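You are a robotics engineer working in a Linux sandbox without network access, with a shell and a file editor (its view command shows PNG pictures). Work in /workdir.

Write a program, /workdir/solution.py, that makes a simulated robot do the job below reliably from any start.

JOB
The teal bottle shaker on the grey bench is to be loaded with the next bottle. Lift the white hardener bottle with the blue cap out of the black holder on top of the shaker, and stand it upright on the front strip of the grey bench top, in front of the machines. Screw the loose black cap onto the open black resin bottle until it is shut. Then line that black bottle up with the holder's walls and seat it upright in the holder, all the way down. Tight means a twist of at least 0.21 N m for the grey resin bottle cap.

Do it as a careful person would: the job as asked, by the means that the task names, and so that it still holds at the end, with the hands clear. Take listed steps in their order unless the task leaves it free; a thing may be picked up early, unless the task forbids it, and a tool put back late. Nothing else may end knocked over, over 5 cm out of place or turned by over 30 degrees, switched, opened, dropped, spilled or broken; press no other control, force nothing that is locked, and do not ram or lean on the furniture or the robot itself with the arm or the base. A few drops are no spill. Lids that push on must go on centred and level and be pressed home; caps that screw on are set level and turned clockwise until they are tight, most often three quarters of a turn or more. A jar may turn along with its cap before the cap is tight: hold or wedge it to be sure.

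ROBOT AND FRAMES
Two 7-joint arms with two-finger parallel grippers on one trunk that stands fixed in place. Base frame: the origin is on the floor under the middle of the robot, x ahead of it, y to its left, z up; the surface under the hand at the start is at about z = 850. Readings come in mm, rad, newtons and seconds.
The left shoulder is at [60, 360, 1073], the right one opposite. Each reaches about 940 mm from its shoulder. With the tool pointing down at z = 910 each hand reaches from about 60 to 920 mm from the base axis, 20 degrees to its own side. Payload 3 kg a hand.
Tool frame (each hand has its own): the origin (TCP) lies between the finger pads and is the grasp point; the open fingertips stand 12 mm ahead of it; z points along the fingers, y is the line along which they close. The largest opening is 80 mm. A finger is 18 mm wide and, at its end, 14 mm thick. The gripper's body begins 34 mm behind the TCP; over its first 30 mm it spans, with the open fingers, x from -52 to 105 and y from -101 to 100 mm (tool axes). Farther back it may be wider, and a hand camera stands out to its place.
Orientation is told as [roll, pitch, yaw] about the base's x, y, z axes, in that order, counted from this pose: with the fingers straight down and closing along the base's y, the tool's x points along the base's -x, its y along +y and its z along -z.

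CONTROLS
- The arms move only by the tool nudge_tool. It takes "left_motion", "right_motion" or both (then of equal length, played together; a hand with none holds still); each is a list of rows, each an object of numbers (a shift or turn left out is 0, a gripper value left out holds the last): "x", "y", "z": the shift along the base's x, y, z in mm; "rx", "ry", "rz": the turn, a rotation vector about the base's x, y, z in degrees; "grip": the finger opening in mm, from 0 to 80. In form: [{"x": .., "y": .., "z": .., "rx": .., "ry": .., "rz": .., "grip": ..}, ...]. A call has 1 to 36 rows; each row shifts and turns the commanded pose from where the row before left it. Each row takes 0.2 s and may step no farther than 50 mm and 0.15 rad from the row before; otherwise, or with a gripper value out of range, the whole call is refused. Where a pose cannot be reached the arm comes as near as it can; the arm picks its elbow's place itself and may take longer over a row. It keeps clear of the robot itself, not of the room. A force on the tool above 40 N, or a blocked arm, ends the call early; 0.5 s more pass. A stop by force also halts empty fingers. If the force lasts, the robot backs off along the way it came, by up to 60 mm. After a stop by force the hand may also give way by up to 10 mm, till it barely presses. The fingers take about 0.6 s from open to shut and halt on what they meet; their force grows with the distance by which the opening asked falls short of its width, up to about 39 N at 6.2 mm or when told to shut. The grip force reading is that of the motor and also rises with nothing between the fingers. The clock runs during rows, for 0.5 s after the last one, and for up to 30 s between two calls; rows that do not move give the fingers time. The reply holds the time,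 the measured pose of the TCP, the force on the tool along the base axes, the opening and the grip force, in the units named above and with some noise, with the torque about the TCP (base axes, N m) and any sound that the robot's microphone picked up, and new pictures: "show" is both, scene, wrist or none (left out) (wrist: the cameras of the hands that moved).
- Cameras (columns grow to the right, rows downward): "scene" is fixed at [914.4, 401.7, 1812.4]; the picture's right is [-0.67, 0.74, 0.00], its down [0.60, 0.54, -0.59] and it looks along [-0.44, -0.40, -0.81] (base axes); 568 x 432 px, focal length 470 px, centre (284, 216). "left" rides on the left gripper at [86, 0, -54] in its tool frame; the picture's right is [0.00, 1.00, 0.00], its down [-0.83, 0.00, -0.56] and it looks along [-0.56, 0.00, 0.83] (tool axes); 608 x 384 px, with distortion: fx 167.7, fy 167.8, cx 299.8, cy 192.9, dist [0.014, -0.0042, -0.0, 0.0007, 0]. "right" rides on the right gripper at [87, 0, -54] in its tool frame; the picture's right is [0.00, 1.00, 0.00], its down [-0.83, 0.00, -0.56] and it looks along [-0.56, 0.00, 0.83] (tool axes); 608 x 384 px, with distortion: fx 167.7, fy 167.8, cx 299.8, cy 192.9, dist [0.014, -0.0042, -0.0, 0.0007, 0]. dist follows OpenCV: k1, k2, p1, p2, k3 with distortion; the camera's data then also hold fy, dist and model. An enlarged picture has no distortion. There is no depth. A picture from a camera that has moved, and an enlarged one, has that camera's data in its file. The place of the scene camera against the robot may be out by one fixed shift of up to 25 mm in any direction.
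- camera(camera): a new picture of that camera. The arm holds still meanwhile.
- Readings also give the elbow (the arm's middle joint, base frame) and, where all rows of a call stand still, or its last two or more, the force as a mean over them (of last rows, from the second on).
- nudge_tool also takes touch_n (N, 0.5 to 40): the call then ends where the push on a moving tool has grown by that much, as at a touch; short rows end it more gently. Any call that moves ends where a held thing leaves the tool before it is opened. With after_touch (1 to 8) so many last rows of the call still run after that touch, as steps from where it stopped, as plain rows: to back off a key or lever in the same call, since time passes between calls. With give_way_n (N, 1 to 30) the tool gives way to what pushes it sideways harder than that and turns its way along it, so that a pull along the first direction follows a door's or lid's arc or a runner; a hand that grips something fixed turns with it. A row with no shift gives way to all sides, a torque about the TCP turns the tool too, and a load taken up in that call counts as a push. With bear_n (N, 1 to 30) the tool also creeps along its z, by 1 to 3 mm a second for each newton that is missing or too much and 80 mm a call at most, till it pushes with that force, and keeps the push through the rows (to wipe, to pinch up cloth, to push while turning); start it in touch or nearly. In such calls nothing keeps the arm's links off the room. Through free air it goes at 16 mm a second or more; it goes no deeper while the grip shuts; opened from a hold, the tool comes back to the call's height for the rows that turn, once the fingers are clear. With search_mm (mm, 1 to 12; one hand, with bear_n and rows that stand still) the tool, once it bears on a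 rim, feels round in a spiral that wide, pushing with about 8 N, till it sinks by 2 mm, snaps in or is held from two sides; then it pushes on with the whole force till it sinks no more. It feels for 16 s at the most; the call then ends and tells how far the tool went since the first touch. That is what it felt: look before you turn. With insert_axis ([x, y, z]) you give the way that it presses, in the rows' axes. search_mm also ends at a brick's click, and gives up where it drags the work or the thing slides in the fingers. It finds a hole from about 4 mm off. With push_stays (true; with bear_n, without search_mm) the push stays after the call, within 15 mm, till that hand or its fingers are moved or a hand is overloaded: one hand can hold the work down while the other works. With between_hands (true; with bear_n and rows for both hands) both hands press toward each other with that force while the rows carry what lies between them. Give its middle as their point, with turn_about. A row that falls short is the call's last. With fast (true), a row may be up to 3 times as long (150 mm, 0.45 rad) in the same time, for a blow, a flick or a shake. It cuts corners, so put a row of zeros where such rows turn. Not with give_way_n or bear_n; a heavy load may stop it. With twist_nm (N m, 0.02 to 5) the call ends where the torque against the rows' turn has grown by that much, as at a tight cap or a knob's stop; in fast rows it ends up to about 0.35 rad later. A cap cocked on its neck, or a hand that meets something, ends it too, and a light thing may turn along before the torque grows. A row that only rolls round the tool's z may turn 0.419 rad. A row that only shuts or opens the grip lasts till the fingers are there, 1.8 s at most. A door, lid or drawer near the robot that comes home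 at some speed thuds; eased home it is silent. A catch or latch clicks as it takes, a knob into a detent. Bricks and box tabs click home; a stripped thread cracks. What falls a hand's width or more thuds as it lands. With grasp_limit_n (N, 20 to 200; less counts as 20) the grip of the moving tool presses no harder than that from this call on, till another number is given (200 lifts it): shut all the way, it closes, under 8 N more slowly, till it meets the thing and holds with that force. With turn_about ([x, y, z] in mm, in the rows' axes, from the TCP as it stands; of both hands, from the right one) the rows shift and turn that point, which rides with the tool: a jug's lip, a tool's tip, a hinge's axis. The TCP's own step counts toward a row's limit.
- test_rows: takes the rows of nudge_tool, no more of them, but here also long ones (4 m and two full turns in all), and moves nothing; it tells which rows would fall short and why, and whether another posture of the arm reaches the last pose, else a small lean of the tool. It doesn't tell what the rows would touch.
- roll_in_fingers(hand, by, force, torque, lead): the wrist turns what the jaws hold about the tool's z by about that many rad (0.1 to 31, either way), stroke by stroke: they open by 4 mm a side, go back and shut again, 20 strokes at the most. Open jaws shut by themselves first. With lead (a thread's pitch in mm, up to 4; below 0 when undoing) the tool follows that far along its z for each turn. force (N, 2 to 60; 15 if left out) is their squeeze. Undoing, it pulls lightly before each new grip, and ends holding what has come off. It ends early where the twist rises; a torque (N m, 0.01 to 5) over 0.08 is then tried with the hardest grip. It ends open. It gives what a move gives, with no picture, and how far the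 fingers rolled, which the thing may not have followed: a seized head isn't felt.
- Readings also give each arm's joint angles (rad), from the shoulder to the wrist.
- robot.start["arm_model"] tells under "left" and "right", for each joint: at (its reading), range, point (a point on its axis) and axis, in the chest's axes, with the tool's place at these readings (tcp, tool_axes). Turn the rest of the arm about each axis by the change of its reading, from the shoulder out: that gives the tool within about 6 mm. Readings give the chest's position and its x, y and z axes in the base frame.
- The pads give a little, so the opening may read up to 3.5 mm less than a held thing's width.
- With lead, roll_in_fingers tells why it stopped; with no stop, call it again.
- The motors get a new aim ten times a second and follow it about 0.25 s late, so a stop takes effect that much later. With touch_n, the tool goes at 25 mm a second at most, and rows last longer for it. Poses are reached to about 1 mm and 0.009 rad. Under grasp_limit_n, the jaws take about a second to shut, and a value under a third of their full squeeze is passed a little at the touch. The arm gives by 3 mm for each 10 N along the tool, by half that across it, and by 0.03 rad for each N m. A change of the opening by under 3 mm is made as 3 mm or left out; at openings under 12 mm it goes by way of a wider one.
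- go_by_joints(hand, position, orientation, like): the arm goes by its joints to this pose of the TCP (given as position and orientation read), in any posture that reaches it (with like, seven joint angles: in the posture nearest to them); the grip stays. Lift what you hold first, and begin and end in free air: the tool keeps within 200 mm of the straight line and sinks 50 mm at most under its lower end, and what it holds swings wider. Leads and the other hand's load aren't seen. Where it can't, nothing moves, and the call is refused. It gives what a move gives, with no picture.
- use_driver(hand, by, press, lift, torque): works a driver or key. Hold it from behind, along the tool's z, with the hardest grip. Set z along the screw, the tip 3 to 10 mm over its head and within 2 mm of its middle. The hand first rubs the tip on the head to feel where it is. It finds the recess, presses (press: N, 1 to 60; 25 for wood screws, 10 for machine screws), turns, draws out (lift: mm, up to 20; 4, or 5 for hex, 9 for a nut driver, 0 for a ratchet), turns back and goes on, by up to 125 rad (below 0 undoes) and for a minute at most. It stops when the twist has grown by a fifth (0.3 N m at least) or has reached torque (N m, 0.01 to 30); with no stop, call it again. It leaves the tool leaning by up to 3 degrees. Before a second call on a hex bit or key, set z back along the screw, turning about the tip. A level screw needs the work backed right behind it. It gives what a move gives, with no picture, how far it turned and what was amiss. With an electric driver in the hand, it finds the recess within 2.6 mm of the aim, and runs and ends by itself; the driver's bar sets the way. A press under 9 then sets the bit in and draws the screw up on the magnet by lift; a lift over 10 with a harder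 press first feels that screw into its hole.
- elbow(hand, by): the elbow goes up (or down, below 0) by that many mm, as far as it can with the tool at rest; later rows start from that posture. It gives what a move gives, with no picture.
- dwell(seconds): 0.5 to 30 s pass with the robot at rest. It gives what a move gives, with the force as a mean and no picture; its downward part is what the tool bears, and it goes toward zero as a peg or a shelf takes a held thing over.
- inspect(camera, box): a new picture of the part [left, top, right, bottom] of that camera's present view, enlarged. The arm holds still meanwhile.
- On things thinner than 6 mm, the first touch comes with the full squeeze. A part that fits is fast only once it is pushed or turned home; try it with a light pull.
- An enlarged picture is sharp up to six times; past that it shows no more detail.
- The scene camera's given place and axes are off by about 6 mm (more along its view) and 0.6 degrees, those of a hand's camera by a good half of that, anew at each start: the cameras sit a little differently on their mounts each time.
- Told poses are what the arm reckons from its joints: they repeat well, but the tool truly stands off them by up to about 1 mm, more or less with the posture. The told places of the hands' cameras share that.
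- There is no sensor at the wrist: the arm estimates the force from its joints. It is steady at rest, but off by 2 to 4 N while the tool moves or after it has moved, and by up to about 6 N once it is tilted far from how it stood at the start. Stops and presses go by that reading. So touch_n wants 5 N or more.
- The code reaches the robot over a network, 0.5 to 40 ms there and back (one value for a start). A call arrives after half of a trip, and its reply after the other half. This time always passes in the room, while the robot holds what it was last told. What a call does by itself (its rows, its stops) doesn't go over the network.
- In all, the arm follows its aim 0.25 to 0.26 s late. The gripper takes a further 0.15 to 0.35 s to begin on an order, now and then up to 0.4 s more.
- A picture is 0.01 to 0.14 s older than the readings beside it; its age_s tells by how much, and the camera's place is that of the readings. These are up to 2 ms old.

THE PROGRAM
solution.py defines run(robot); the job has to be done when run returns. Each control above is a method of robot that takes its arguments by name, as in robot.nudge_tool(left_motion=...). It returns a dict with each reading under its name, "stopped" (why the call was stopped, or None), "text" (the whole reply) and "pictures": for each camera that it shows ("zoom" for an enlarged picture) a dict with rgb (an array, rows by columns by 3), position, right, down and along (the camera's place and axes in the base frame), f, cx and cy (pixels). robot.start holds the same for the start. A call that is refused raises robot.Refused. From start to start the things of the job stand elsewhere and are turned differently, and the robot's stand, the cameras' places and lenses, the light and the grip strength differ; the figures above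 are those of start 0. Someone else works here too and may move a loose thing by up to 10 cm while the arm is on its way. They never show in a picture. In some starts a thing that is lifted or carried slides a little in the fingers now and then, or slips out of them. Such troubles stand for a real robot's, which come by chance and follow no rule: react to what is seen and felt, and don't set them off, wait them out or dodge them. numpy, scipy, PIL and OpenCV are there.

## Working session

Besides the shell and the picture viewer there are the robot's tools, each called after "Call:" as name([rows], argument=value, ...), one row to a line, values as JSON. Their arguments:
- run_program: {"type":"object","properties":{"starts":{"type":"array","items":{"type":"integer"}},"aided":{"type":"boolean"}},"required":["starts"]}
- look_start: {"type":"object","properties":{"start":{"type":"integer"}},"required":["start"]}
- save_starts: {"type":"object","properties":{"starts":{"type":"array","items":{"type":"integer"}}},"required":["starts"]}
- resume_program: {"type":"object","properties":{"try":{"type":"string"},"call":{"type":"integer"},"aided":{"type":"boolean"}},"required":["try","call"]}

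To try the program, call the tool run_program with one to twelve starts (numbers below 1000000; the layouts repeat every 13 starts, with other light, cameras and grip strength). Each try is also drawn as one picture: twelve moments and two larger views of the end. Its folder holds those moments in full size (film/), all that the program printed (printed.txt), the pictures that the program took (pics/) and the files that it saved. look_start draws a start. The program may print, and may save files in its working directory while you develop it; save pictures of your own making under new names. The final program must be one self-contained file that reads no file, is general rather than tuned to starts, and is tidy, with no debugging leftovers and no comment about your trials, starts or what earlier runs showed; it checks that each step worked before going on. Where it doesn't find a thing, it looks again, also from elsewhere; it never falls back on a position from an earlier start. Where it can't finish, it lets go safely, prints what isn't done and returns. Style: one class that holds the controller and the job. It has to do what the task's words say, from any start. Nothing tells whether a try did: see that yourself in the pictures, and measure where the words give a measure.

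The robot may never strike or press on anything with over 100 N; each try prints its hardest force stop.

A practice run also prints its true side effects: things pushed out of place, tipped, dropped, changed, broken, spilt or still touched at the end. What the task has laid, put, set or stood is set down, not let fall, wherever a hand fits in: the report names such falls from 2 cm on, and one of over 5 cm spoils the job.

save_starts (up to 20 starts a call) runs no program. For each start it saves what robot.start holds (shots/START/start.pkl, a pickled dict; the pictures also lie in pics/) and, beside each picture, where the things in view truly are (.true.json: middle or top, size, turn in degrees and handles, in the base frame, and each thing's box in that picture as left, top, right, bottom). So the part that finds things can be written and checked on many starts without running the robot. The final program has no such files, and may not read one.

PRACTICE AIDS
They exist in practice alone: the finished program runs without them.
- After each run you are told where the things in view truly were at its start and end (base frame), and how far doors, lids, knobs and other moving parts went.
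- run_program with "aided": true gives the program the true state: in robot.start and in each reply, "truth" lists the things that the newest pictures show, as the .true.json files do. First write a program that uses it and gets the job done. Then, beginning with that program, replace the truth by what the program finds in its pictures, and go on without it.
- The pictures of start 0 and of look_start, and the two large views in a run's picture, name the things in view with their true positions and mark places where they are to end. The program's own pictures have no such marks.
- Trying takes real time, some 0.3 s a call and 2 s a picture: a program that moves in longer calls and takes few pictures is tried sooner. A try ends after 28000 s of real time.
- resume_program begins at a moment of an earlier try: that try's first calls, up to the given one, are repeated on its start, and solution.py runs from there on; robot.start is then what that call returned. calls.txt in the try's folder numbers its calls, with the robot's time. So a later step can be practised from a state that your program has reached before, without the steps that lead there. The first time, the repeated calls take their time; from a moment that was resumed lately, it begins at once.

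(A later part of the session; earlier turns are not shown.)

View /workdir/v/a.png

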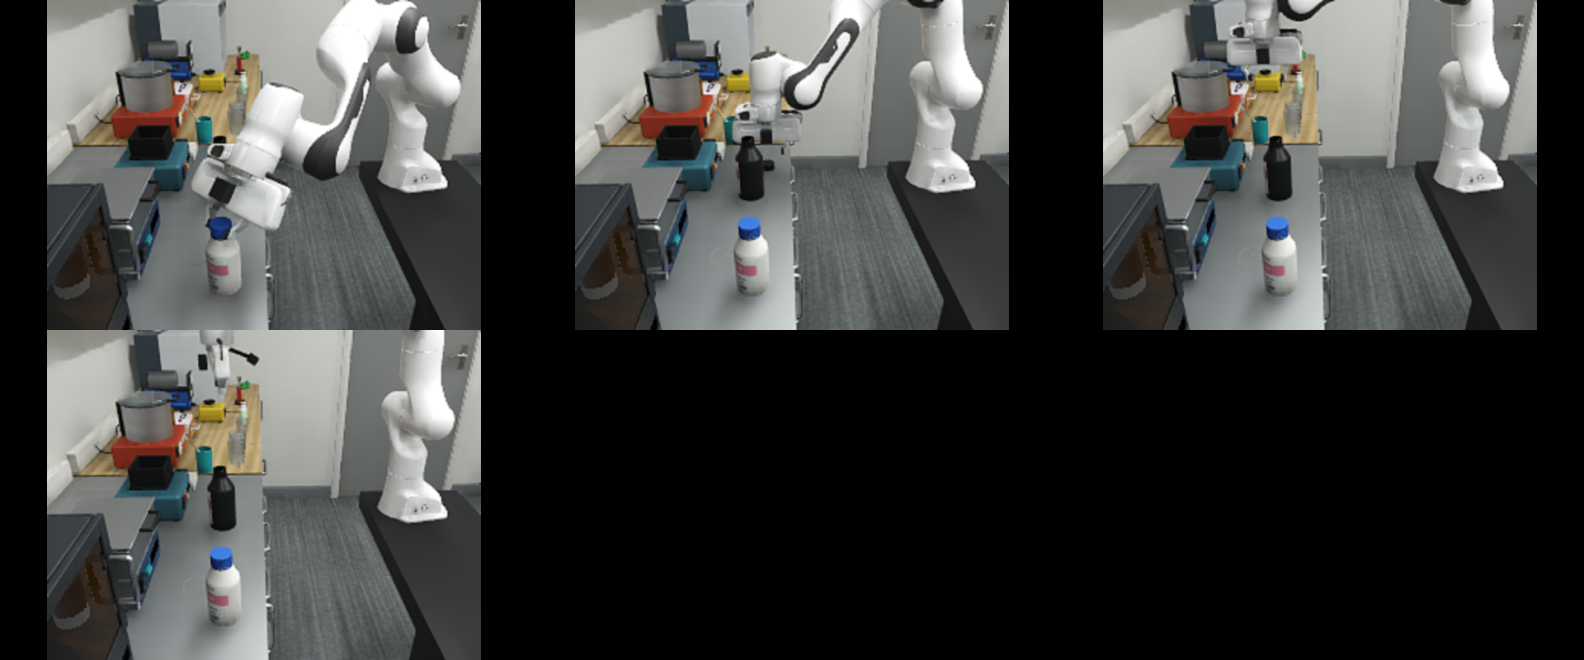

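```bash
cd /workdir && cat dev/mk.sh && cat dev/tail.py && cat dev/inj_flip.py && wc -l dev/main.py && sed -n 1,330p dev/main.py
```

```text
#!/bin/bash
# dev/mk.sh final | dev [inject.py]
cd /workdir; if [ "$1" = final ]; then cp dev/main.py solution.py; else cat dev/main.py dev/tail.py $2 > solution.py; fi; python -m py_compile solution.py; python -m pyflakes dev/main.py 2>/dev/null; rm -rf __pycache__; wc -l solution.py; awk 'length>100{print FILENAME": "FNR" long"}' dev/main.py


# ======== dev logging (not part of the final program)
import pickle, inspect as _insp
_out=open('log.txt','w'); _n=[0]; _me=[None]; _truth={}; _calls=[0]
_NAMES={'the black cap':'grey resin bottle cap','the hardener':'hardener bottle','the resin bottle':'grey resin bottle','the holder':'bottle shaker holder'}
np.set_printoptions(precision=1,suppress=True,linewidth=200)
def _where():
    return '>'.join(f.function for f in reversed(_insp.stack(0)[2:]) if f.function in vars(ShakerLoader) and f.function not in('run','attempt','call','rows','enlarge','move'))
def _log(*a): print(f"[{_calls[0]} {_me[0].now['time_s']:.0f}s]",*a,file=_out,flush=True)
_print=print
def print(*a,**k):
    _print(*a,**k)
    if 'file' not in k: _log('PRINT',*a)
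_fit=fit
def fit(view,shape,foot,axes,slack,reach):
    r=_fit(view,shape,foot,axes,slack,reach); _n[0]+=1
    t=_truth.get(_NAMES[shape.name]); e=''
    if t:
        c=np.array(t['centre'],float); c[2]=t.get('foot_top_z',[946])[0]; e=f"err {r.held_at-shape.hold*UP-c} ttilt {t.get('tilt')}"
    w=_where()
    _log(f"fit{_n[0]} {w} {shape.name[4:]} {r.foot} d0 {r.foot-foot} tilt {tilt(r.axes):.1f} sup {r.support:.2f}",e)
    pickle.dump(dict(pic=view.picture,mount=_me[0].mount,shape=vars(shape),foot0=foot,axes0=axes,slack=slack,reach=reach,foot=r.foot,axes=r.axes,truth=t,where=w,tcp=_me[0].position(),wide=_me[0].wide),open(f'f{_n[0]:03d}.pkl','wb'))
    return r
_cal=calibrate
def calibrate(things):
    m,w=_cal(things); _log('mount',m[:3],np.degrees(m[3:]).round(2).tolist(),'worst %.2f'%w,[len(t) for t in things]); return m,w
_lab=label_bearing
def label_bearing(b):
    r=_lab(b); t=_truth.get('grey resin bottle'); _log('label',r,t and t['yaw']-90); return r
_fs=free_spot
def free_spot(view,near,avoid):
    r=_fs(view,near,avoid); t=_truth.get('resin bench front edge'); _log('spot',r,t and t['top']); pickle.dump(dict(pic=view.picture,mount=_me[0].mount,near=near,avoid=avoid),open(f'spot{_calls[0]}.pkl','wb')); return r
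_last={}; _held=[None,None]
class _Spy:
    def __init__(s,robot): s.r=robot; s.start=robot.start; s.Refused=robot.Refused
    def __getattr__(s,control):
        def f(**k):
            me=_me[0]; _calls[0]+=1
            if 'INJECT' in globals(): INJECT(me,s.r,control,k,_where())
            r=getattr(s.r,control)(**k); me.now.update(r)
            if control=='camera': me.wide=r['pictures']['right']
            for t in r.get('truth') or []:
                n=t['name']; _truth[n]=t
                if n not in('grey resin bottle','grey resin bottle cap','hardener bottle'): continue
                c=np.array(t['centre'])
                if me.load is not None and _NAMES[me.load.shape.name]==n:
                    o=np.r_[c-me.position(),t['tilt']]; _last.pop(n,None)
                    if n.endswith("cap"): o[3]=0
                    if _held[0]==n and np.abs(o-_held[1]).max()>3.5: _log('SLID',n,o,'was',_held[1],'tcp',me.position())
                    if _held[0]!=n or np.abs(o-_held[1]).max()>3.5: _held[:]=n,o
                elif not (n.endswith('cap') and me.bottle.shape is not OPEN_BOTTLE):
                    if n in _last and np.abs(c-_last[n]).max()>3.5: _log('NOW',n,c,'was',_last[n],'tilt',t['tilt'])
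                    _last[n]=c
            if me.load is None: _held[0]=None
            else: _last.pop(_NAMES[me.load.shape.name],None)
            ex=[l[:110] for l in r['text'].split('\n') if l and not l.startswith(('left_','right_','chest','time','head pan')) and 'joints allow' not in l and control not in('camera','inspect')]
            if ex: _log(control,_where(),me.position(),'w',me.now['right_grip_width'],ex)
            return r
        return f
def run(robot):
    _me[0]=ShakerLoader(_Spy(robot)); _me[0].run()

# resume after the cap's slip on start 214
def _survey(self):
    self.left_parked=list(self.now["left_joint angles"]); self.mount=np.array(MOUNT)
    self.bottle.place=np.array([640.,-98,850]); self.cap.place=np.array([600.,-250,850])
    self.holder=np.array([840.,-190,946]); self.strip_x=611; self.hardener.place=np.array([612.,239,850])
ShakerLoader.survey=_survey
_uh=ShakerLoader.unload_hardener; _first=[1]
def _unload(self):
    if _first: _first.pop(); return
    _uh(self)
ShakerLoader.unload_hardener=_unload
def INJECT(me,robot,control,k,where):
    if 'turn_cap_over' in where and control!='camera' and control!='inspect': _log('L',where.split('>')[-1],me.position('left'),np.round(me.now['left_joint angles'],2).tolist(),me.now['left_grip_width'])
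MOUNT= [3.4085578532582304, -1.2288560921379807, 2.9867564323943165, 0.002372475879970308, -0.002258820162303996, -0.007648915424471375]
854 dev/main.py
"""Loads the bottle shaker: hardener out, resin bottle capped, lined up and seated.

Lengths are in mm and places in the base frame. Things are found by fitting their outlines to
enlarged pictures of the right hand's camera, whose mount is measured first. The right hand does
the handling; the left one holds the resin bottle while its cap is screwed on.
"""
import warnings
from itertools import product
from types import SimpleNamespace

import cv2
import numpy as np
from scipy.ndimage import distance_transform_edt, map_coordinates, median_filter
from scipy.optimize import least_squares
from scipy.spatial.transform import Rotation

UP = np.array([0.0, 0.0, 1.0])
UPRIGHT = np.eye(3)
FINGERS_DOWN = np.diag([-1.0, 1.0, -1.0])
SIDE_GRIP = Rotation.from_euler("yz", [-90, -10], degrees=True).as_matrix() @ np.diag([1, -1, -1])
AHEAD = SIDE_GRIP[:, 2]
RIGHT_SHOULDER = np.array([60.0, -360.0])
LEFT_PARK = np.array([300.0, 560.0, 1230.0])
LEFT_SIDE_POSTURE = [1.6, -0.1, -0.6, 2.45, -2.2, 1.1, -0.65]
HAND_BOX = np.array([[-52, -101, -250], [110, 101, -34]])   # the gripper's body, in tool axes
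OPEN = 80

BENCH_Z = 850.0
WORK_AREA = np.array([600.0, -150.0, BENCH_Z])  # the middle of the first search
HOLDER_FLOOR_Z = BENCH_Z + 96
TRAVEL_Z = BENCH_Z + 335        # a bottle that hangs from the hand clears the machines
LOOK_Z = BENCH_Z + 380
STRIP_MIDDLE = 80               # from the bench's front edge
LABEL_HALF_ANGLE = 76           # degrees
TIGHT_NM = 0.4
LEAST_TURN = 3.0                # rad; a cap that is tight sooner is cocked
ATTEMPTS = 5


# ---------------------------------------------------------------- shapes

def solid(name, profile, colour="black", hold=0.0, support=0.35, unseen=(0, 0), square=False):
    """An upright solid from its (height, radius) profile; a square one has half widths.

    hold is the height at which it is gripped, support the share of its outline that a picture
    has to bear out, and unseen the heights between which a label or a wall may hide the outline."""
    z, r = np.array(profile, float).T
    levels = np.union1d(z, np.arange(z[0], z[-1], 1.0))
    return SimpleNamespace(name=name, key_z=z, key_r=r, z=levels, r=np.interp(levels, z, r),
                           radius=r.max(), colour=colour, hold=hold,
                           support=support, unseen=unseen, square=square)


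CAP_PROFILE = [(0, 19.9), (17.5, 20), (19, 19.7), (20, 18.4)]
BLUE_CAP_PROFILE = [(126.4, 19.9), (148.5, 20.2), (150.2, 19.8), (151.2, 19)]
BODY_PROFILE = [(0, 33), (1.2, 34.5), (4, 35.9), (110, 35.9), (114, 35.4), (120, 33.1),
                (145.4, 17.3), (145.6, 19.9), (147.6, 19.9), (147.8, 16.9)]
OPEN_PROFILE = BODY_PROFILE + [(167.3, 16.9), (168, 16.2)]
SHUT_PROFILE = BODY_PROFILE + [(151.8, 16.9)] + [(152 + z, r) for z, r in CAP_PROFILE]
BLACK_CAP = solid("the black cap", CAP_PROFILE, hold=16, support=0.7)
HARDENER = solid("the hardener", BLUE_CAP_PROFILE, "blue", hold=141, support=0.6)
OPEN_BOTTLE = solid("the resin bottle", OPEN_PROFILE, hold=168, unseen=(12, 112))
SHUT_BOTTLE = solid("the resin bottle", SHUT_PROFILE, hold=162, unseen=(12, 112))
SEATED_BOTTLE = solid("the resin bottle", SHUT_PROFILE, hold=162, unseen=(-1, 112))
SHAKER = solid("the shaker", [(z, 93) for z in range(0, 91, 10)], square=True)
HOLDER = solid("the holder", [(-1, 50.5), (2.1, 50.5), (2.2, 47.7), (52.4, 47.7)],
               support=0.6, square=True)


def section(shape, count):
    """Points round a slice of unit radius (or half width)."""
    angle = np.arange(count) * 2 * np.pi / count
    ring = np.column_stack([np.cos(angle), np.sin(angle)])
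    return ring / np.abs(ring).max(axis=1, keepdims=True) if shape.square else ring


def slices(shape, foot, axes):
    """Rings of points round the shape at the heights of its profile."""
    ring = section(shape, 48)
    return np.array([foot + np.column_stack([ring * r, np.full(len(ring), z)]) @ axes.T
                     for z, r in zip(shape.key_z, shape.key_r)])


# ---------------------------------------------------------------- geometry

def level(place, z):
    return np.array([place[0], place[1], z], float)


def apart(one, other):
    """The level distance between two places."""
    return float(np.hypot(one[0] - other[0], one[1] - other[1]))


def bearing(vector):
    return float(np.degrees(np.arctan2(vector[1], vector[0])))


def turned(yaw):
    return Rotation.from_euler("z", yaw, degrees=True).as_matrix()


def tilt(axes):
    return float(np.degrees(np.arccos(np.clip(axes[2, 2], -1, 1))))


def tool(yaw, lean=0.0):
    """Tool axes with the fingers down, leaning forward toward the bearing yaw (degrees)."""
    return Rotation.from_euler("yz", [-lean, yaw], degrees=True).as_matrix() @ FINGERS_DOWN


def outward(place):
    """The bearing from the right shoulder: the hand reaches farthest leaning that way."""
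    return bearing(place[:2] - RIGHT_SHOULDER)


def to_quarter_turn(angle):
    """The least turn (degrees) that brings the angle to a multiple of 90."""
    return 45 - (angle + 45) % 90


def clear_grip(position, obstacles):
    """The yaw and lean that keep the hand at a TCP position clear of the obstacles' points.

    None if there are none."""
    def gap(yaw, lean):
        local = (obstacles - position) @ tool(yaw, lean)
        beyond = np.maximum(np.maximum(local - HAND_BOX[1], HAND_BOX[0] - local), 0)
        return np.linalg.norm(beyond, axis=1).min()

    for lean, least in ((0, 10), (14, 4)):
        best = max(range(-50, 190, 10), key=lambda yaw: min(gap(yaw, lean), 35) - abs(yaw - 80) / 30)
        if gap(best, lean) > least:
            return best, lean
    return None


# ---------------------------------------------------------------- pictures

def make_view(picture, mount):
    """A picture with its camera; mount corrects the camera's place (mm) and axes (rad)."""
    axes = np.column_stack([picture["right"], picture["down"], picture["along"]])
    axes = Rotation.from_matrix(axes).as_matrix()
    return SimpleNamespace(
        picture=picture, rgb=picture["rgb"],
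        origin=np.asarray(picture["position"]) + axes @ mount[:3],
        axes=axes @ Rotation.from_rotvec(mount[3:]).as_matrix(),
        focal=np.array([picture["f"], picture.get("fy", picture["f"])]),
        centre=np.array([picture["cx"], picture["cy"]]) - 0.5,
        size=np.array(picture["rgb"].shape[1::-1]), dist=picture.get("dist"))


def project(view, points):
    """Pixels of base-frame points; those out of the lens's field land far outside."""
    local = (np.asarray(points, float) - view.origin) @ view.axes
    depth = np.maximum(local[..., 2], 1e-3)
    x, y = local[..., 0] / depth, local[..., 1] / depth
    if view.dist is not None:
        k1, k2, p1, p2, k3 = view.dist
        near = x * x + y * y < 6
        r2 = np.where(near, x * x + y * y, 0)
        gain = 1 + r2 * (k1 + r2 * (k2 + r2 * k3))
        x, y = (x * gain + near * (2 * p1 * x * y + p2 * (r2 + 2 * x * x)),
                y * gain + near * (2 * p2 * x * y + p1 * (r2 + 2 * y * y)))
    return np.clip(np.stack([x, y], -1) * view.focal + view.centre, -2e4, 2e4)


def in_picture(view, pixels, margin=0):
    return np.all((pixels >= margin) & (pixels <= view.size - 1 - margin), axis=-1)


def sample(image, pixels):
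    """Bilinear values of a one-channel image."""
    return map_coordinates(image.astype(np.float32), [pixels[..., 1], pixels[..., 0]],
                           order=1, mode="nearest")


def likeness(rgb, colour):
    """An image that is high on the colour and low on its surroundings."""
    red, green, blue = np.moveaxis(rgb.astype(np.float32), -1, 0)
    if colour == "blue":
        return 2 * np.clip((blue - (red + green) / 2) / (blue + 20), 0, 1)
    return -np.log(np.maximum(np.maximum(red, green), blue) + 12)


def grid(centre, span, step):
    """Places on a level square round centre, indexed by x and y."""
    offsets = np.arange(-span, span + step / 2, step)
    x, y = np.meshgrid(offsets, offsets, indexing="ij")
    return centre + np.dstack([x, y, np.zeros_like(x)])


def outline_scores(view, shape, places, margin):
    """For each foot place, how well the picture shows the round, upright shape there (0 to 1)."""
    ring = section(shape, 16)
    drop = view.origin[2] - places[0, 2]
    scale = drop / (drop - shape.key_z)
    offset = places[:, :2] - view.origin[:2]
    # Seen on the plane of its foot, the shape is a row of scaled slices.
    outer = np.argmax(((offset @ ring.T)[..., None] + shape.key_r) * scale, axis=-1)
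    rim = (offset[:, None] + ring * shape.key_r[outer][..., None]) * scale[outer][..., None]
    rim = np.concatenate([rim, (rim + np.roll(rim, 1, axis=1)) / 2], axis=1)
    normal = np.concatenate([ring, (ring + np.roll(ring, 1, axis=0)) / 2])
    image = likeness(view.rgb, shape.colour)

    def values(flat):
        heights = np.full(flat.shape[:2], places[0, 2])
        pixels = project(view, np.dstack([flat + view.origin[:2], heights]))
        return sample(image, pixels), in_picture(view, pixels)

    inside, _ = values(rim - margin * normal)
    outside, seen = values(rim + margin * normal)
    core, _ = values((offset[:, None] + 10 * ring[::2]) * drop / (drop - np.quantile(shape.z, 0.8)))
    edge = np.clip((inside - outside) / 0.6, 0, 1) * seen
    filled = np.clip((core - np.median(outside, axis=1, keepdims=True)) / 0.6, 0, 1)
    return edge.mean(axis=1) * (0.5 + 0.5 * filled.mean(axis=1))


def likely_places(view, shape, near, span):
    """Up to three foot places for the shape, level with near and within span of it, best first."""
    places = grid(near, span, 4.0).reshape(-1, 3)
    scores = outline_scores(view, shape, places, 5.0)
    found = []
    for _ in range(3):
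        place = places[np.argmax(scores)]
        close = grid(place, 6, 1.0).reshape(-1, 3)
        fine = outline_scores(view, shape, close, 3.0)
        found.append((fine.max(), close[np.argmax(fine)]))
        scores = np.where(np.linalg.norm(places - place, axis=1) < 30, 0, scores)
    return [place for score, place in sorted(found, key=lambda pair: -pair[0]) if score > 0.3]


def ray_gaps(view, shape, foot, axes, pixels):
    """By how many mm the rays through pixels of an enlarged picture miss each slice."""
    rays = np.column_stack([(pixels - view.centre) / view.focal, np.ones(len(pixels))])
    rays = rays @ view.axes.T @ axes
    eye = (view.origin - foot) @ axes
    length = (shape.z - eye[2]) / rays[:, 2:]
    x, y = eye[0] + length * rays[:, :1], eye[1] + length * rays[:, 1:2]
    return (np.maximum(np.abs(x), np.abs(y)) if shape.square else np.hypot(x, y)) - shape.r


def outline(view, shape, foot, axes):
    """Evenly spread pixels on the outline that the shape would have."""
    mask = np.zeros(view.size[::-1], np.uint8)
    rings = np.round(project(view, slices(shape, foot, axes))).astype(np.int32)
    for lower, upper in zip(rings, rings[1:]):
        cv2.fillConvexPoly(mask, cv2.convexHull(np.vstack([lower, upper])), 1)
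    contours, _ = cv2.findContours(mask, cv2.RETR_EXTERNAL, cv2.CHAIN_APPROX_NONE)
    pixels = np.vstack([contour[:, 0] for contour in contours] + [np.zeros((0, 2))])
    pixels = pixels[::max(1, len(pixels) // 200)]
    heights = shape.z[np.argmin(ray_gaps(view, shape, foot, axes, pixels), axis=1)]
    return pixels[(heights <= shape.unseen[0]) | (heights >= shape.unseen[1])]


def find_edges(view, shape, foot, axes, reach):
    """The picture's edges within reach (mm) of the shape's outline."""
    pixels = outline(view, shape, foot, axes)
    total = max(len(pixels), 1)
    pixels = pixels[in_picture(view, pixels, 3)]
    slope = np.column_stack([ray_gaps(view, shape, foot, axes, pixels + step).min(axis=1)
                             - ray_gaps(view, shape, foot, axes, pixels - step).min(axis=1)
                             for step in np.eye(2) / 2])
    steepness = np.maximum(np.linalg.norm(slope, axis=1), 1e-3)
    normal = slope / steepness[:, None]
    pixel_size = np.linalg.norm(foot + UP * shape.z.mean() - view.origin) / view.focal[0]
    half = int(max(reach / pixel_size, 4)) + 3
    along = np.arange(-half, half + 1)
    lines = pixels[:, None] + along[:, None] * normal[:, None]
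    smooth = cv2.GaussianBlur(view.rgb.astype(np.float32), (0, 0), 1.0)
    values = sample(likeness(smooth, shape.colour), lines)
    step = (values[:, :-4] - values[:, 4:]) * in_picture(view, lines[:, 2:-2], 2)
    peak = np.argmax(step * np.exp(-0.5 * (along[2:-2] / half) ** 2), axis=1)
    clear = step[np.arange(len(pixels)), peak] > 0.2
    # The edge itself lies at the centre of the fall in the plain, not the logarithmic, picture.
    plain = -smooth.mean(axis=2) if shape.colour == "black" else smooth[..., 2] - smooth[..., 0]
    fall = np.maximum(-np.gradient(sample(plain, lines), axis=1), 0) ** 2
    fall *= np.abs(along - along[peak + 2][:, None]) <= 3
    shift = fall @ along / np.maximum(fall.sum(axis=1), 1e-6)
    return SimpleNamespace(pixels=(pixels + shift[:, None] * normal)[clear], total=total,
                           weight=(pixel_size / steepness)[clear])


def misfit(view, shape, foot, axes, edges):
    """How far (mm, across the line of sight) each edge lies outside the shape's outline."""
    return ray_gaps(view, shape, foot, axes, edges.pixels).min(axis=1) * edges.weight


def soften(error):
    """Residuals whose squares follow Cauchy's loss, so that stray edges count for little."""
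    return np.sign(error) * np.sqrt(np.log1p(error ** 2)) / 3


def fit(view, shape, foot, axes, slack, reach):
    """The pose of the shape that fits an enlarged picture.

    slack is how far (mm, rad) the given pose may be off, along and about its own axes."""
    slack = np.array(slack, float)
    pivot = UP * shape.hold

    def pose(change):
        new_axes = axes @ Rotation.from_rotvec(change[3:] * slack[3:]).as_matrix()
        return foot + axes @ (pivot + change[:3] * slack[:3]) - new_axes @ pivot, new_axes

    def residuals(change, edges, scale):
        return np.r_[soften(misfit(view, shape, *pose(change), edges) / scale), change]

    change = np.zeros(6)
    for span in (reach, reach / 2, 1.5, 1.0):
        edges = find_edges(view, shape, *pose(change), span)
        change = least_squares(residuals, change, args=(edges, span / 4), max_nfev=25).x
    foot, axes = pose(change)
    support = np.sum(np.abs(misfit(view, shape, foot, axes, edges)) < 0.7) / edges.total
    return SimpleNamespace(shape=shape, foot=foot, axes=axes, held_at=foot + axes @ pivot,
                           view=view, edges=edges, support=support)


def calibrate(things):
    """The camera mount under which the sightings of each thing on the bench agree.

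    things holds a list of fits for each thing. Also gives the worst sighting's misfit (mm)."""
    spread = np.array([3, 3, 4, 0.005, 0.005, 0.005])

    def errors(unknown):
        return [misfit(make_view(seen.view.picture, unknown[:6] * spread), seen.shape,
                       level(place, BENCH_Z), UPRIGHT, seen.edges)
                for place, sightings in zip(unknown[6:].reshape(-1, 2), things)
                for seen in sightings]

    def residuals(unknown, scale):
```

```bash
cd /workdir && sed -n 330,900p dev/main.py
```

```text
    def residuals(unknown, scale):
        return np.r_[soften(np.concatenate(errors(unknown)) / scale), unknown[:6]]

    places = [np.median([seen.foot[:2] for seen in sightings], axis=0) for sightings in things]
    unknown = np.r_[np.zeros(6), np.ravel(places)]
    for scale in (2.0, 0.5):
        unknown = least_squares(residuals, unknown, args=(scale,), max_nfev=25).x
    return unknown[:6] * spread, max(np.median(np.abs(error)) for error in errors(unknown))


def upside_down(cap):
    """Whether the black cap, seen from above, shows a dark hollow within a lighter rim."""
    ring = np.column_stack([section(cap.shape, 32), np.zeros(32)])
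    top = cap.foot + cap.shape.z[-1] * cap.axes[:, 2]
    inner, rim = (np.median(sample(cap.view.rgb.mean(axis=2), project(cap.view, top + r * ring)))
                  for r in (14, 18.5))
    return inner < 0.55 * rim


def label_bearing(bottle):
    """The bearing of the resin bottle's label, from an end of its pink band; None if none shows."""
    angles = bearing(bottle.view.origin - bottle.foot) + np.arange(-62, 63)
    ring = bottle.shape.radius * np.array([turned(angle)[:, 0] for angle in angles])
    band = bottle.foot + ring + np.arange(72, 86, 2)[:, None, None] * bottle.axes[:, 2]
    pixels = project(bottle.view, band)
    red, green = (sample(bottle.view.rgb[..., channel], pixels).mean(axis=0) for channel in (0, 1))
    window = np.r_[np.ones(6), 0, -np.ones(6)] / 6
    rise = np.convolve(np.log(red + 10), window, "valid")
    pinker = np.convolve((red - green) / (red + 10), window, "valid")
    strength = np.abs(rise) * (pinker * np.sign(rise) > 0.08)
    end = np.argmax(strength)
    if strength[end] < 0.5 or end in (0, len(strength) - 1):
        return None
    return angles[end + 6] + np.sign(rise[end]) * LABEL_HALF_ANGLE


def free_spot(view, near, avoid):
    """A free place on the bench's front strip, away from the places to avoid; None if none shows.

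    near lies on the bench, in the part that is searched. Bare bench shows no edges."""
    step = 2.0
    places = grid(near, 200, step)
    pixels = project(view, places)
    grey = sample(np.log(cv2.GaussianBlur(view.rgb, (0, 0), 0.8).mean(axis=2) + 15), pixels)
    slope_x, slope_y = np.gradient(cv2.GaussianBlur(grey, (0, 0), 1.0))
    seen = in_picture(view, pixels, 4)
    lengthwise = np.median(slope_x * seen, axis=1)
    sharp = np.abs(lengthwise - median_filter(lengthwise, 31)) > 0.018
    fronts = places[sharp & (places[:, 0, 0] < near[0]), 0, 0] - 1.5 * step
    if not len(fronts):
        return None
    room = step * distance_transform_edt(np.pad(seen & (np.hypot(slope_x, slope_y) < 0.04), 1))
    good = (room[1:-1, 1:-1] > 65) & (np.abs(places[..., 0] - fronts.max() - STRIP_MIDDLE) < 3)
    for place in avoid:
        good &= np.linalg.norm(places[..., :2] - place[:2], axis=-1) > 200
    return min(places[good], key=lambda place: apart(place, RIGHT_SHOULDER), default=None)


# ---------------------------------------------------------------- the robot

class ShakerLoader:
    """The controller and the job. A step that goes wrong raises RuntimeError and is tried anew."""

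    def __init__(self, robot):
        self.robot = robot
        self.now = dict(robot.start)
        self.mount = np.zeros(6)
        # Each loose thing has its present shape and the place where its foot last stood.
        self.cap = SimpleNamespace(shape=BLACK_CAP, place=None)
        self.bottle = SimpleNamespace(shape=OPEN_BOTTLE, place=None)
        self.hardener = SimpleNamespace(shape=HARDENER, place=None)
        self.holder = None          # the middle of its floor
        self.walls = None           # the bearing of its walls
        self.strip_x = None         # the middle of the bench's front strip
        self.load = None            # the thing in the right hand
        self.cap_turn = 0.0         # rad, since the cap was set on
        self.left_grasp = None      # the left hand's aim at the bottle, while it is out there
        self.left_parked = None     # its joint angles when parked

    # ---- moving

    def call(self, control, **arguments):
        reply = getattr(self.robot, control)(**arguments)
        self.now.update(reply)
        if self.load is not None and not self.holding():
            lost, self.load = self.load, None
            lost.place = self.ground(self.position())
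            raise RuntimeError(f"{lost.shape.name} slipped out of the fingers")
        return reply

    def rows(self, hand, rows, **options):
        """Plays rows and tells why they were stopped, if they were."""
        return self.call("nudge_tool", **{f"{hand}_motion": rows}, **options)["stopped"]

    def position(self, hand="right"):
        return np.array(self.now[f"{hand}_position"], float)

    def rotation(self, hand="right"):
        angles = self.now[f"{hand}_orientation"]
        return Rotation.from_euler("xyz", angles).as_matrix() @ FINGERS_DOWN

    def ground(self, place):
        """The place on the holder's floor or on the bench that lies under a place."""
        over_holder = self.holder is not None and apart(place, self.holder) < 40
        return level(place, HOLDER_FLOOR_Z if over_holder else BENCH_Z)

    def holding(self):
        return 30 < self.now["right_grip_width"] < 46

    def grip(self, opening, hand="right"):
        self.rows(hand, [{"grip": opening}, {}, {}])
        return self.now[f"{hand}_grip_width"]

    def move(self, position, rotation=None, step=35, hand="right", **options):
        """A straight move in rows of at most step mm, checked for arrival."""
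        rotation = self.rotation(hand) if rotation is None else rotation
        for _ in range(3):
            shift = position - self.position(hand)
            turn = Rotation.from_matrix(rotation @ self.rotation(hand).T).as_rotvec()
            count = int(max(np.linalg.norm(shift) / step, np.linalg.norm(turn) / 0.12)) + 1
            values = np.r_[shift, np.degrees(turn)] / count
            row = dict(zip(("x", "y", "z", "rx", "ry", "rz"), values.tolist()))
            stopped = self.rows(hand, [row] * min(count, 35) + [{}], **options)
            if stopped:
                raise RuntimeError(f"the {hand} hand was stopped: {stopped}")
            left_over = Rotation.from_matrix(rotation @ self.rotation(hand).T).magnitude()
            if np.linalg.norm(position - self.position(hand)) < 2.5 and left_over < 0.025:
                return
        raise RuntimeError(f"the {hand} hand did not get to {np.round(position)}")

    def rise(self):
        if self.position()[2] < TRAVEL_Z - 5:
            self.move(level(self.position(), TRAVEL_Z), step=25)

    def travel(self, position, rotation):
        """Takes the right hand over the top of everything to a pose."""
        turn = Rotation.from_matrix(rotation @ self.rotation().T).magnitude()
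        if apart(position, self.position()) > 25 or turn > 0.2:
            self.rise()
            self.move(level(position, max(position[2], TRAVEL_Z)), rotation, step=30)
        self.move(position, rotation, step=25)

    def swing_left(self, position, rotation, posture):
        with warnings.catch_warnings():
            warnings.simplefilter("ignore")     # a level tool has no unique roll and yaw
            angles = Rotation.from_matrix(rotation @ FINGERS_DOWN.T).as_euler("xyz")
        self.call("go_by_joints", hand="left", position=position.tolist(),
                  orientation=angles.tolist(), like=posture)
        if np.linalg.norm(position - self.position("left")) > 10:
            raise RuntimeError("the left arm did not finish its swing")

    def lower_to_touch(self, depth, hand="right"):
        """Lowers a hand gently by up to depth; tells whether it met something."""
        return bool(self.rows(hand, [{"z": -2.5}] * int(depth / 2.5), touch_n=6))

    # ---- seeing

    def look(self):
        return make_view(self.call("camera", camera="right")["pictures"]["right"], self.mount)

    def look_from(self, place, yaw):
        """Points the camera at a place from above, along the bearing yaw."""
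        offset = (place - 60 * turned(yaw)[:, 0])[:2] - RIGHT_SHOULDER
        offset *= min(1, 650 / np.linalg.norm(offset))
        self.travel(level(RIGHT_SHOULDER + offset, LOOK_Z), tool(yaw, 20))

    def enlarge(self, view, shape, foot):
        """An enlarged view of where the shape is expected; None if that is out of sight."""
        pixels = project(view, slices(shape, foot, UPRIGHT)).reshape(-1, 2)
        pixels = pixels[in_picture(view, pixels)]
        if len(pixels) < 48:
            return None
        middle = (pixels.min(axis=0) + pixels.max(axis=0)) / 2
        half = np.maximum(np.ptp(pixels, axis=0) * 0.55 + 12, view.size / 12)
        box = np.r_[np.maximum(middle - half, 0), np.minimum(middle + half, view.size)]
        reply = self.call("inspect", camera="right", box=[int(edge) for edge in box])
        return make_view(reply["pictures"]["zoom"], self.mount)

    def locate(self, shape, near, span=0):
        """The shape standing upright within span of near (0: right there); None if not seen."""
        view = self.look()
        for place in likely_places(view, shape, near, span) if span else [near]:
            zoom = self.enlarge(view, shape, place)
            seen = zoom and fit(zoom, shape, place, UPRIGHT, (15, 15, 1.5, 0.02, 0.02, 0), 6)
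            if (seen and seen.support > shape.support and tilt(seen.axes) < 6
                    and abs(seen.foot[2] - near[2]) < 8):
                return seen
        return None

    def find(self, thing, span=130):
        """Renews a thing's place: looks from here, then from other sides and farther afield."""
        seen = self.locate(thing.shape, thing.place, span)
        for yaw in (outward(thing.place), 100, -40):
            if seen is None:
                self.look_from(thing.place, yaw)
                seen = self.locate(thing.shape, thing.place, max(span, 260))
        if seen is None:
            raise RuntimeError(f"{thing.shape.name} is nowhere to be seen standing upright")
        thing.place = level(seen.held_at, thing.place[2])
        return seen

    def confirm(self, thing):
        """Makes sure that a thing stands at its place."""
        seen = self.locate(thing.shape, thing.place)
        if seen is None or apart(seen.held_at, thing.place) > 8:
            raise RuntimeError(f"{thing.shape.name} does not stand where it is expected")
        return seen

    def in_hand(self, doubt=1.5):
        """The tool axes that hold the load upright, and the offset from the TCP to its foot.

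        A load that seems to have slid by less than doubt (mm) counts as sitting as it was taken."""
        shape, rotation = self.load.shape, self.rotation()
        as_taken = -shape.hold * UP
        zoom = self.enlarge(self.look(), shape, self.position() + as_taken)
        for swing, slide in product((0, -6, 6, -12, 12), (0, 7)):
            angles = [swing, bearing(rotation[:, 1]) - 90]
            axes = Rotation.from_euler("yz", angles, degrees=True).as_matrix()
            foot = self.position() - (shape.hold + slide) * axes[:, 2]
            seen = fit(zoom, shape, foot, axes, (5, 0.3, 4, 0, 0.06, 0), 14)
            if seen.support > 0.6:
                offset = seen.foot - self.position()
                if np.linalg.norm(offset - as_taken) < doubt and tilt(seen.axes) < 5:
                    break
                upright = Rotation.align_vectors([UP], [seen.axes[:, 2]])[0].as_matrix()
                return upright @ rotation, upright @ offset
        return rotation, as_taken

    # ---- handling

    def pick(self, thing, rotation):
        """Takes a thing by its cap and lifts it."""
        grasp = thing.shape.hold * UP
        self.travel(thing.place + grasp - 45 * rotation[:, 2], rotation)
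        self.confirm(thing)
        self.move(thing.place + grasp, rotation, step=8, touch_n=10)
        self.grip(0)
        if not self.holding():
            raise RuntimeError(f"the fingers missed {thing.shape.name}")
        self.load, thing.taken_with = thing, rotation
        self.move(self.position() + 20 * UP, rotation, step=8)
        self.rise()

    def lower_onto(self, place, rotation):
        """Lowers the load upright until it rests; tells whether it rests at the place."""
        # How the load sits in the fingers shows best against the bare strip.
        self.travel(np.array([min(place[0], self.strip_x + 50), place[1], TRAVEL_Z]), rotation)
        rotation, offset = self.in_hand()
        self.travel(place - offset + 75 * UP, rotation)
        return self.lower_to_touch(85) and -6 < (self.position() + offset - place)[2] < 14

    def put_down(self, place, rotation):
        if not any(self.lower_onto(place, rotation) for _ in range(2)):
            raise RuntimeError(f"{self.load.shape.name} does not come to rest at its place")
        self.load.place = place
        self.let_go()

    def release(self):
        self.load = None
        self.grip(OPEN)

    def let_go(self):
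        self.release()
        self.move(self.position() - 45 * self.rotation()[:, 2], step=12)

    def stand_by(self):
        """Takes the right hand out of the left one's way, with the resin bottle in its view."""
        self.travel(level(self.bottle.place + [0, -120, 0], TRAVEL_Z), tool(90, 20))

    def take_from_side(self, height):
        """Shuts the left hand round the resin bottle's axis at a height; gives its opening."""
        self.stand_by()
        self.find(self.bottle)
        self.stand_by()
        self.left_grasp = self.bottle.place + height * UP - 7 * AHEAD
        self.swing_left(self.left_gate(), SIDE_GRIP, LEFT_SIDE_POSTURE)
        self.move(self.left_grasp - 100 * AHEAD + 60 * UP, SIDE_GRIP, 25, "left")
        self.move(self.left_grasp - 65 * AHEAD, SIDE_GRIP, 20, "left")
        self.confirm(self.bottle)
        self.move(self.left_grasp, SIDE_GRIP, 8, "left", touch_n=10)
        return self.grip(0, "left")

    def left_gate(self):
        """The place from which the left arm swings clear of what stands on the bench."""
        return level(self.left_grasp + [-100, 60, 0], BENCH_Z + 260)

    def roll_left(self, degrees):
        turn = dict(zip(("rx", "ry", "rz"), (AHEAD * degrees / 15).tolist()))
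        self.rows("left", [turn] * 15 + [{}])

    def withdraw_left(self):
        """Backs the left hand off the bottle, and lifts it before it swings over the bench."""
        self.grip(OPEN, "left")
        if apart(self.position("left"), self.left_grasp) < 95:
            self.move(level(self.left_grasp - 70 * AHEAD, self.position("left")[2]), None, 12, "left")
            self.move(self.left_grasp - 100 * AHEAD + 60 * UP, None, 20, "left")
        if apart(self.position("left"), self.left_grasp) < 150:
            self.move(self.left_gate(), None, 25, "left")
        self.swing_left(LEFT_PARK, FINGERS_DOWN, self.left_parked)
        self.left_grasp = None

    def clear_hands(self):
        """Takes both hands clear, and puts back what the right one holds."""
        if self.load is None and self.now["right_grip_width"] < OPEN - 3:
            self.release()
            self.call("dwell", seconds=1.5)
        self.rise()
        if self.left_grasp is not None:
            self.stand_by()
            self.withdraw_left()
        if self.load is not None:
            self.lower_onto(self.load.place, self.load.taken_with)
            self.let_go()
            self.rise()

    # ---- the job

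    def survey(self):
        """Finds the things of the job, and measures the camera's mount on the bottle and cap."""
        self.move(LEFT_PARK, hand="left")
        self.left_parked = list(self.now["left_joint angles"])
        self.bottle.place = WORK_AREA
        self.find(self.bottle, 320)
        self.cap.place = self.bottle.place
        self.find(self.cap, 280)
        middle = level((self.bottle.place + self.cap.place) / 2, BENCH_Z + 280)
        caps, bottles = [], []
        for yaw, lean in ((150, 0), (75, 0), (0, 0), (10, 25)):
            self.travel(middle - 2 * lean * turned(yaw)[:, 0], tool(yaw, lean))
            caps.append(self.locate(BLACK_CAP, self.cap.place, 20))
            bottles.append(self.locate(OPEN_BOTTLE, self.bottle.place, 20))
        things = [[seen for seen in sightings if seen] for sightings in (caps, bottles)]
        if min(map(len, things)) < 2 or sum(map(len, things)) < 5:
            raise RuntimeError("too few sightings to measure the camera's mount")
        mount, worst = calibrate(things)
        if worst > 1.0:
            raise RuntimeError("the sightings of the cap and the bottle do not agree")
        self.mount = mount
        self.hardener.place = level(self.bottle.place + [200, 0, 0], HOLDER_FLOOR_Z)
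        self.look_from(self.bottle.place + [100, 0, 0], outward(self.hardener.place))
        self.find(self.hardener, 260)
        self.holder = self.hardener.place

    def choose_spot(self):
        """A free place on the front strip, to the left of the resin bottle."""
        for along, yaw in ((300, 45), (300, 70), (420, 50)):
            near = self.bottle.place + [0, along, 0]
            self.look_from(near, yaw)
            spot = free_spot(self.look(), near, [self.bottle.place, self.cap.place])
            if spot is not None:
                self.strip_x = spot[0]
                return spot
        raise RuntimeError("no free place shows on the front strip")

    def hardener_on_strip(self):
        if self.hardener.place[2] > BENCH_Z:
            return False
        self.look_from(self.hardener.place, outward(self.hardener.place))
        self.find(self.hardener)
        return abs(self.hardener.place[0] - self.strip_x) < 20

    def unload_hardener(self):
        if self.hardener_on_strip():
            return
        spot = self.choose_spot()
        self.look_from(self.hardener.place, outward(self.hardener.place))
        self.find(self.hardener)
        self.pick(self.hardener, tool(outward(self.hardener.place), 40))
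        self.put_down(spot, tool(outward(spot), 40))
        self.confirm(self.hardener)

    def pick_cap(self):
        """Takes the loose cap clear of the bottle and shaker; tells whether it is right side up."""
        self.look_from(self.cap.place, 60)
        upturned = upside_down(self.find(self.cap))
        self.travel(level(self.cap.place, BENCH_Z + 280), tool(90))
        self.find(self.bottle)
        obstacles = np.vstack([slices(OPEN_BOTTLE, self.bottle.place, UPRIGHT),
                               slices(SHAKER, level(self.holder, BENCH_Z), UPRIGHT)])
        grip = clear_grip(self.cap.place + BLACK_CAP.hold * UP, obstacles.reshape(-1, 3))
        if grip is None:
            raise RuntimeError("there is no room for the hand at the cap")
        self.cap.lean = grip[1]
        self.pick(self.cap, tool(*grip))
        return not upturned

    def slide_onto_neck(self, hand, position, rotation):
        """Lowers the cap over the neck; at the given TCP pose its rim is level with the mouth."""
        def sunk():
            return 6 < position[2] - self.position(hand)[2] < 22

        for height in (20, 8):
            self.move(position + height * UP, rotation, 10, hand)
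        self.lower_to_touch(32, hand)
        for width in (3, 6):
            if not sunk():
                self.rows(hand, [{}, {}], bear_n=8, search_mm=width, insert_axis=[0, 0, -1])
        return sunk()

    def set_cap_on_neck(self):
        """Slides the cap in the right hand onto the neck of the held bottle and leaves it there."""
        self.travel(level(self.bottle.place, BENCH_Z + 235), tool(90, self.cap.lean))
        zoom = self.enlarge(self.look(), OPEN_BOTTLE, self.bottle.place)
        bottle = fit(zoom, OPEN_BOTTLE, self.bottle.place, UPRIGHT, (5, 5, 0, 0.01, 0.01, 0), 4)
        if bottle.support < OPEN_BOTTLE.support:
            raise RuntimeError("the bottle's neck is not to be seen")
        rotation, offset = self.in_hand(doubt=4)
        if not self.slide_onto_neck("right", bottle.held_at - offset, rotation):
            raise RuntimeError("the cap did not slide onto the neck")
        self.bottle.place = level((bottle.held_at + self.position() + offset) / 2, BENCH_Z)
        self.bottle.shape, self.cap_turn = SHUT_BOTTLE, 0.0
        self.release()

    def turn_cap_over(self):
        """The left hand rolls over the upturned cap on the bottle's mouth and sets it on."""
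        opening = self.take_from_side(OPEN_BOTTLE.hold + 10)
        self.cap.place = self.bottle.place      # where to look for it, should it fall
        if opening > 36:
            self.move(self.left_grasp + 25 * UP, SIDE_GRIP, 8, "left")
            self.move(self.left_grasp + 30 * UP - 15 * AHEAD, SIDE_GRIP, 8, "left")
            self.roll_left(180)
            self.slide_onto_neck("left", self.left_grasp, SIDE_GRIP @ turned(180))
        if self.now["left_grip_width"] < 36:
            raise RuntimeError("the left hand lost the cap")
        self.bottle.shape, self.cap_turn = SHUT_BOTTLE, 0.0
        self.withdraw_left()

    def screw_cap(self):
        """Turns the cap on the held bottle clockwise, and proves its twist at the wrist."""
        self.travel(self.bottle.place + (SHUT_BOTTLE.hold + 7) * UP, tool(90))
        for _ in range(2):
            reply = self.call("roll_in_fingers", hand="right", by=9, force=20, torque=0.35, lead=3)
            self.cap_turn += reply["fingers rolled"]
            if reply["stopped"]:
                break
        if self.cap_turn < LEAST_TURN:
            self.call("roll_in_fingers", hand="right", by=-9, force=20, lead=-3)
            self.cap_turn = 0.0
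            if self.holding():
                self.load, self.bottle.shape = self.cap, OPEN_BOTTLE
            raise RuntimeError("the cap was cocked on the neck")
        self.grip(0)
        if not self.holding():
            raise RuntimeError("the cap is not between the fingers")
        stopped = self.rows("right", [{"rz": -1.5}] * 24, twist_nm=TIGHT_NM)
        self.release()
        if "torque" not in (stopped or ""):
            raise RuntimeError("the cap did not get tight")

    def shut_bottle(self):
        if self.bottle.shape is OPEN_BOTTLE and self.cap.place[2] == BENCH_Z and not self.pick_cap():
            self.put_down(self.bottle.place + OPEN_BOTTLE.hold * UP, tool(90, self.cap.lean))
        if self.bottle.shape is OPEN_BOTTLE and self.load is None:
            self.turn_cap_over()
        if not 64 < self.take_from_side(60) < 76:
            raise RuntimeError("the left hand missed the resin bottle")
        if self.load is not None:
            self.set_cap_on_neck()
        self.screw_cap()

    def measure_holder(self):
        yaw = outward(self.holder)
        for back, lean in ((50, 20), (90, 35)):
            eye = level(self.holder - back * turned(yaw)[:, 0], HOLDER_FLOOR_Z + 210)
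            self.travel(eye, tool(yaw, lean))
            zoom = self.enlarge(self.look(), HOLDER, self.holder)
            seen = fit(zoom, HOLDER, self.holder, UPRIGHT, (15, 15, 1, 0, 0, 0.1), 14)
            if seen.support > HOLDER.support:
                self.holder, self.walls = level(seen.foot, HOLDER_FLOOR_Z), bearing(seen.axes[:, 0])
                return
        raise RuntimeError("the empty holder is not to be seen")

    def turn_to_walls(self):
        """The least turn (degrees) that brings the resin bottle's label square to a wall."""
        for yaw in (20, 110, -50):
            eye = level(self.bottle.place - 70 * turned(yaw)[:, 0], BENCH_Z + 225)
            self.travel(eye, tool(yaw, 10))
            label = label_bearing(self.confirm(self.bottle))
            if label is not None:
                return to_quarter_turn(label - self.walls)
        raise RuntimeError("the resin bottle's label is not to be seen")

    def seat_bottle(self):
        if self.walls is None:
            self.measure_holder()
        # A bottle that is in the holder already came there lined up, and is only seated anew.
        on_bench = self.bottle.place[2] == BENCH_Z
        self.bottle.shape = SHUT_BOTTLE if on_bench else SEATED_BOTTLE
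        self.look_from(self.bottle.place, outward(self.bottle.place))
        self.find(self.bottle)
        yaw = outward(self.holder)
        self.pick(self.bottle, tool(yaw - (self.turn_to_walls() if on_bench else 0), 35))
        self.put_down(self.holder, tool(yaw, 35))
        self.bottle.shape = SEATED_BOTTLE
        seen = self.confirm(self.bottle)
        if tilt(seen.axes) > 4 or abs(seen.foot[2] - HOLDER_FLOOR_Z) > 4:
            raise RuntimeError("the resin bottle is not upright on the holder's floor")

    def attempt(self, name, step):
        """Tries a step with clear hands until it works; tells whether it did."""
        for _ in range(ATTEMPTS):
            try:
                self.clear_hands()
                step()
                return True
            except (RuntimeError, self.robot.Refused) as trouble:
                print(f"Could not {name}: {trouble}")
        return False

    def run(self):
        steps = [("find the things of the job", self.survey),
                 ("stand the hardener on the front strip", self.unload_hardener),
                 ("screw the cap onto the resin bottle", self.shut_bottle),
                 ("seat the resin bottle in the holder", self.seat_bottle),
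                 ("see that the hardener still stands on the strip", self.unload_hardener)]
        while steps and self.attempt(*steps[0]):
            steps.pop(0)
        undone = [name for name, _ in steps]
        if not self.attempt("take the hands clear", self.rise):
            undone.append("take the hands clear")
        print("Not done: " + "; ".join(undone) if undone else "The shaker is loaded.")


def run(robot):
    ShakerLoader(robot).run()
```

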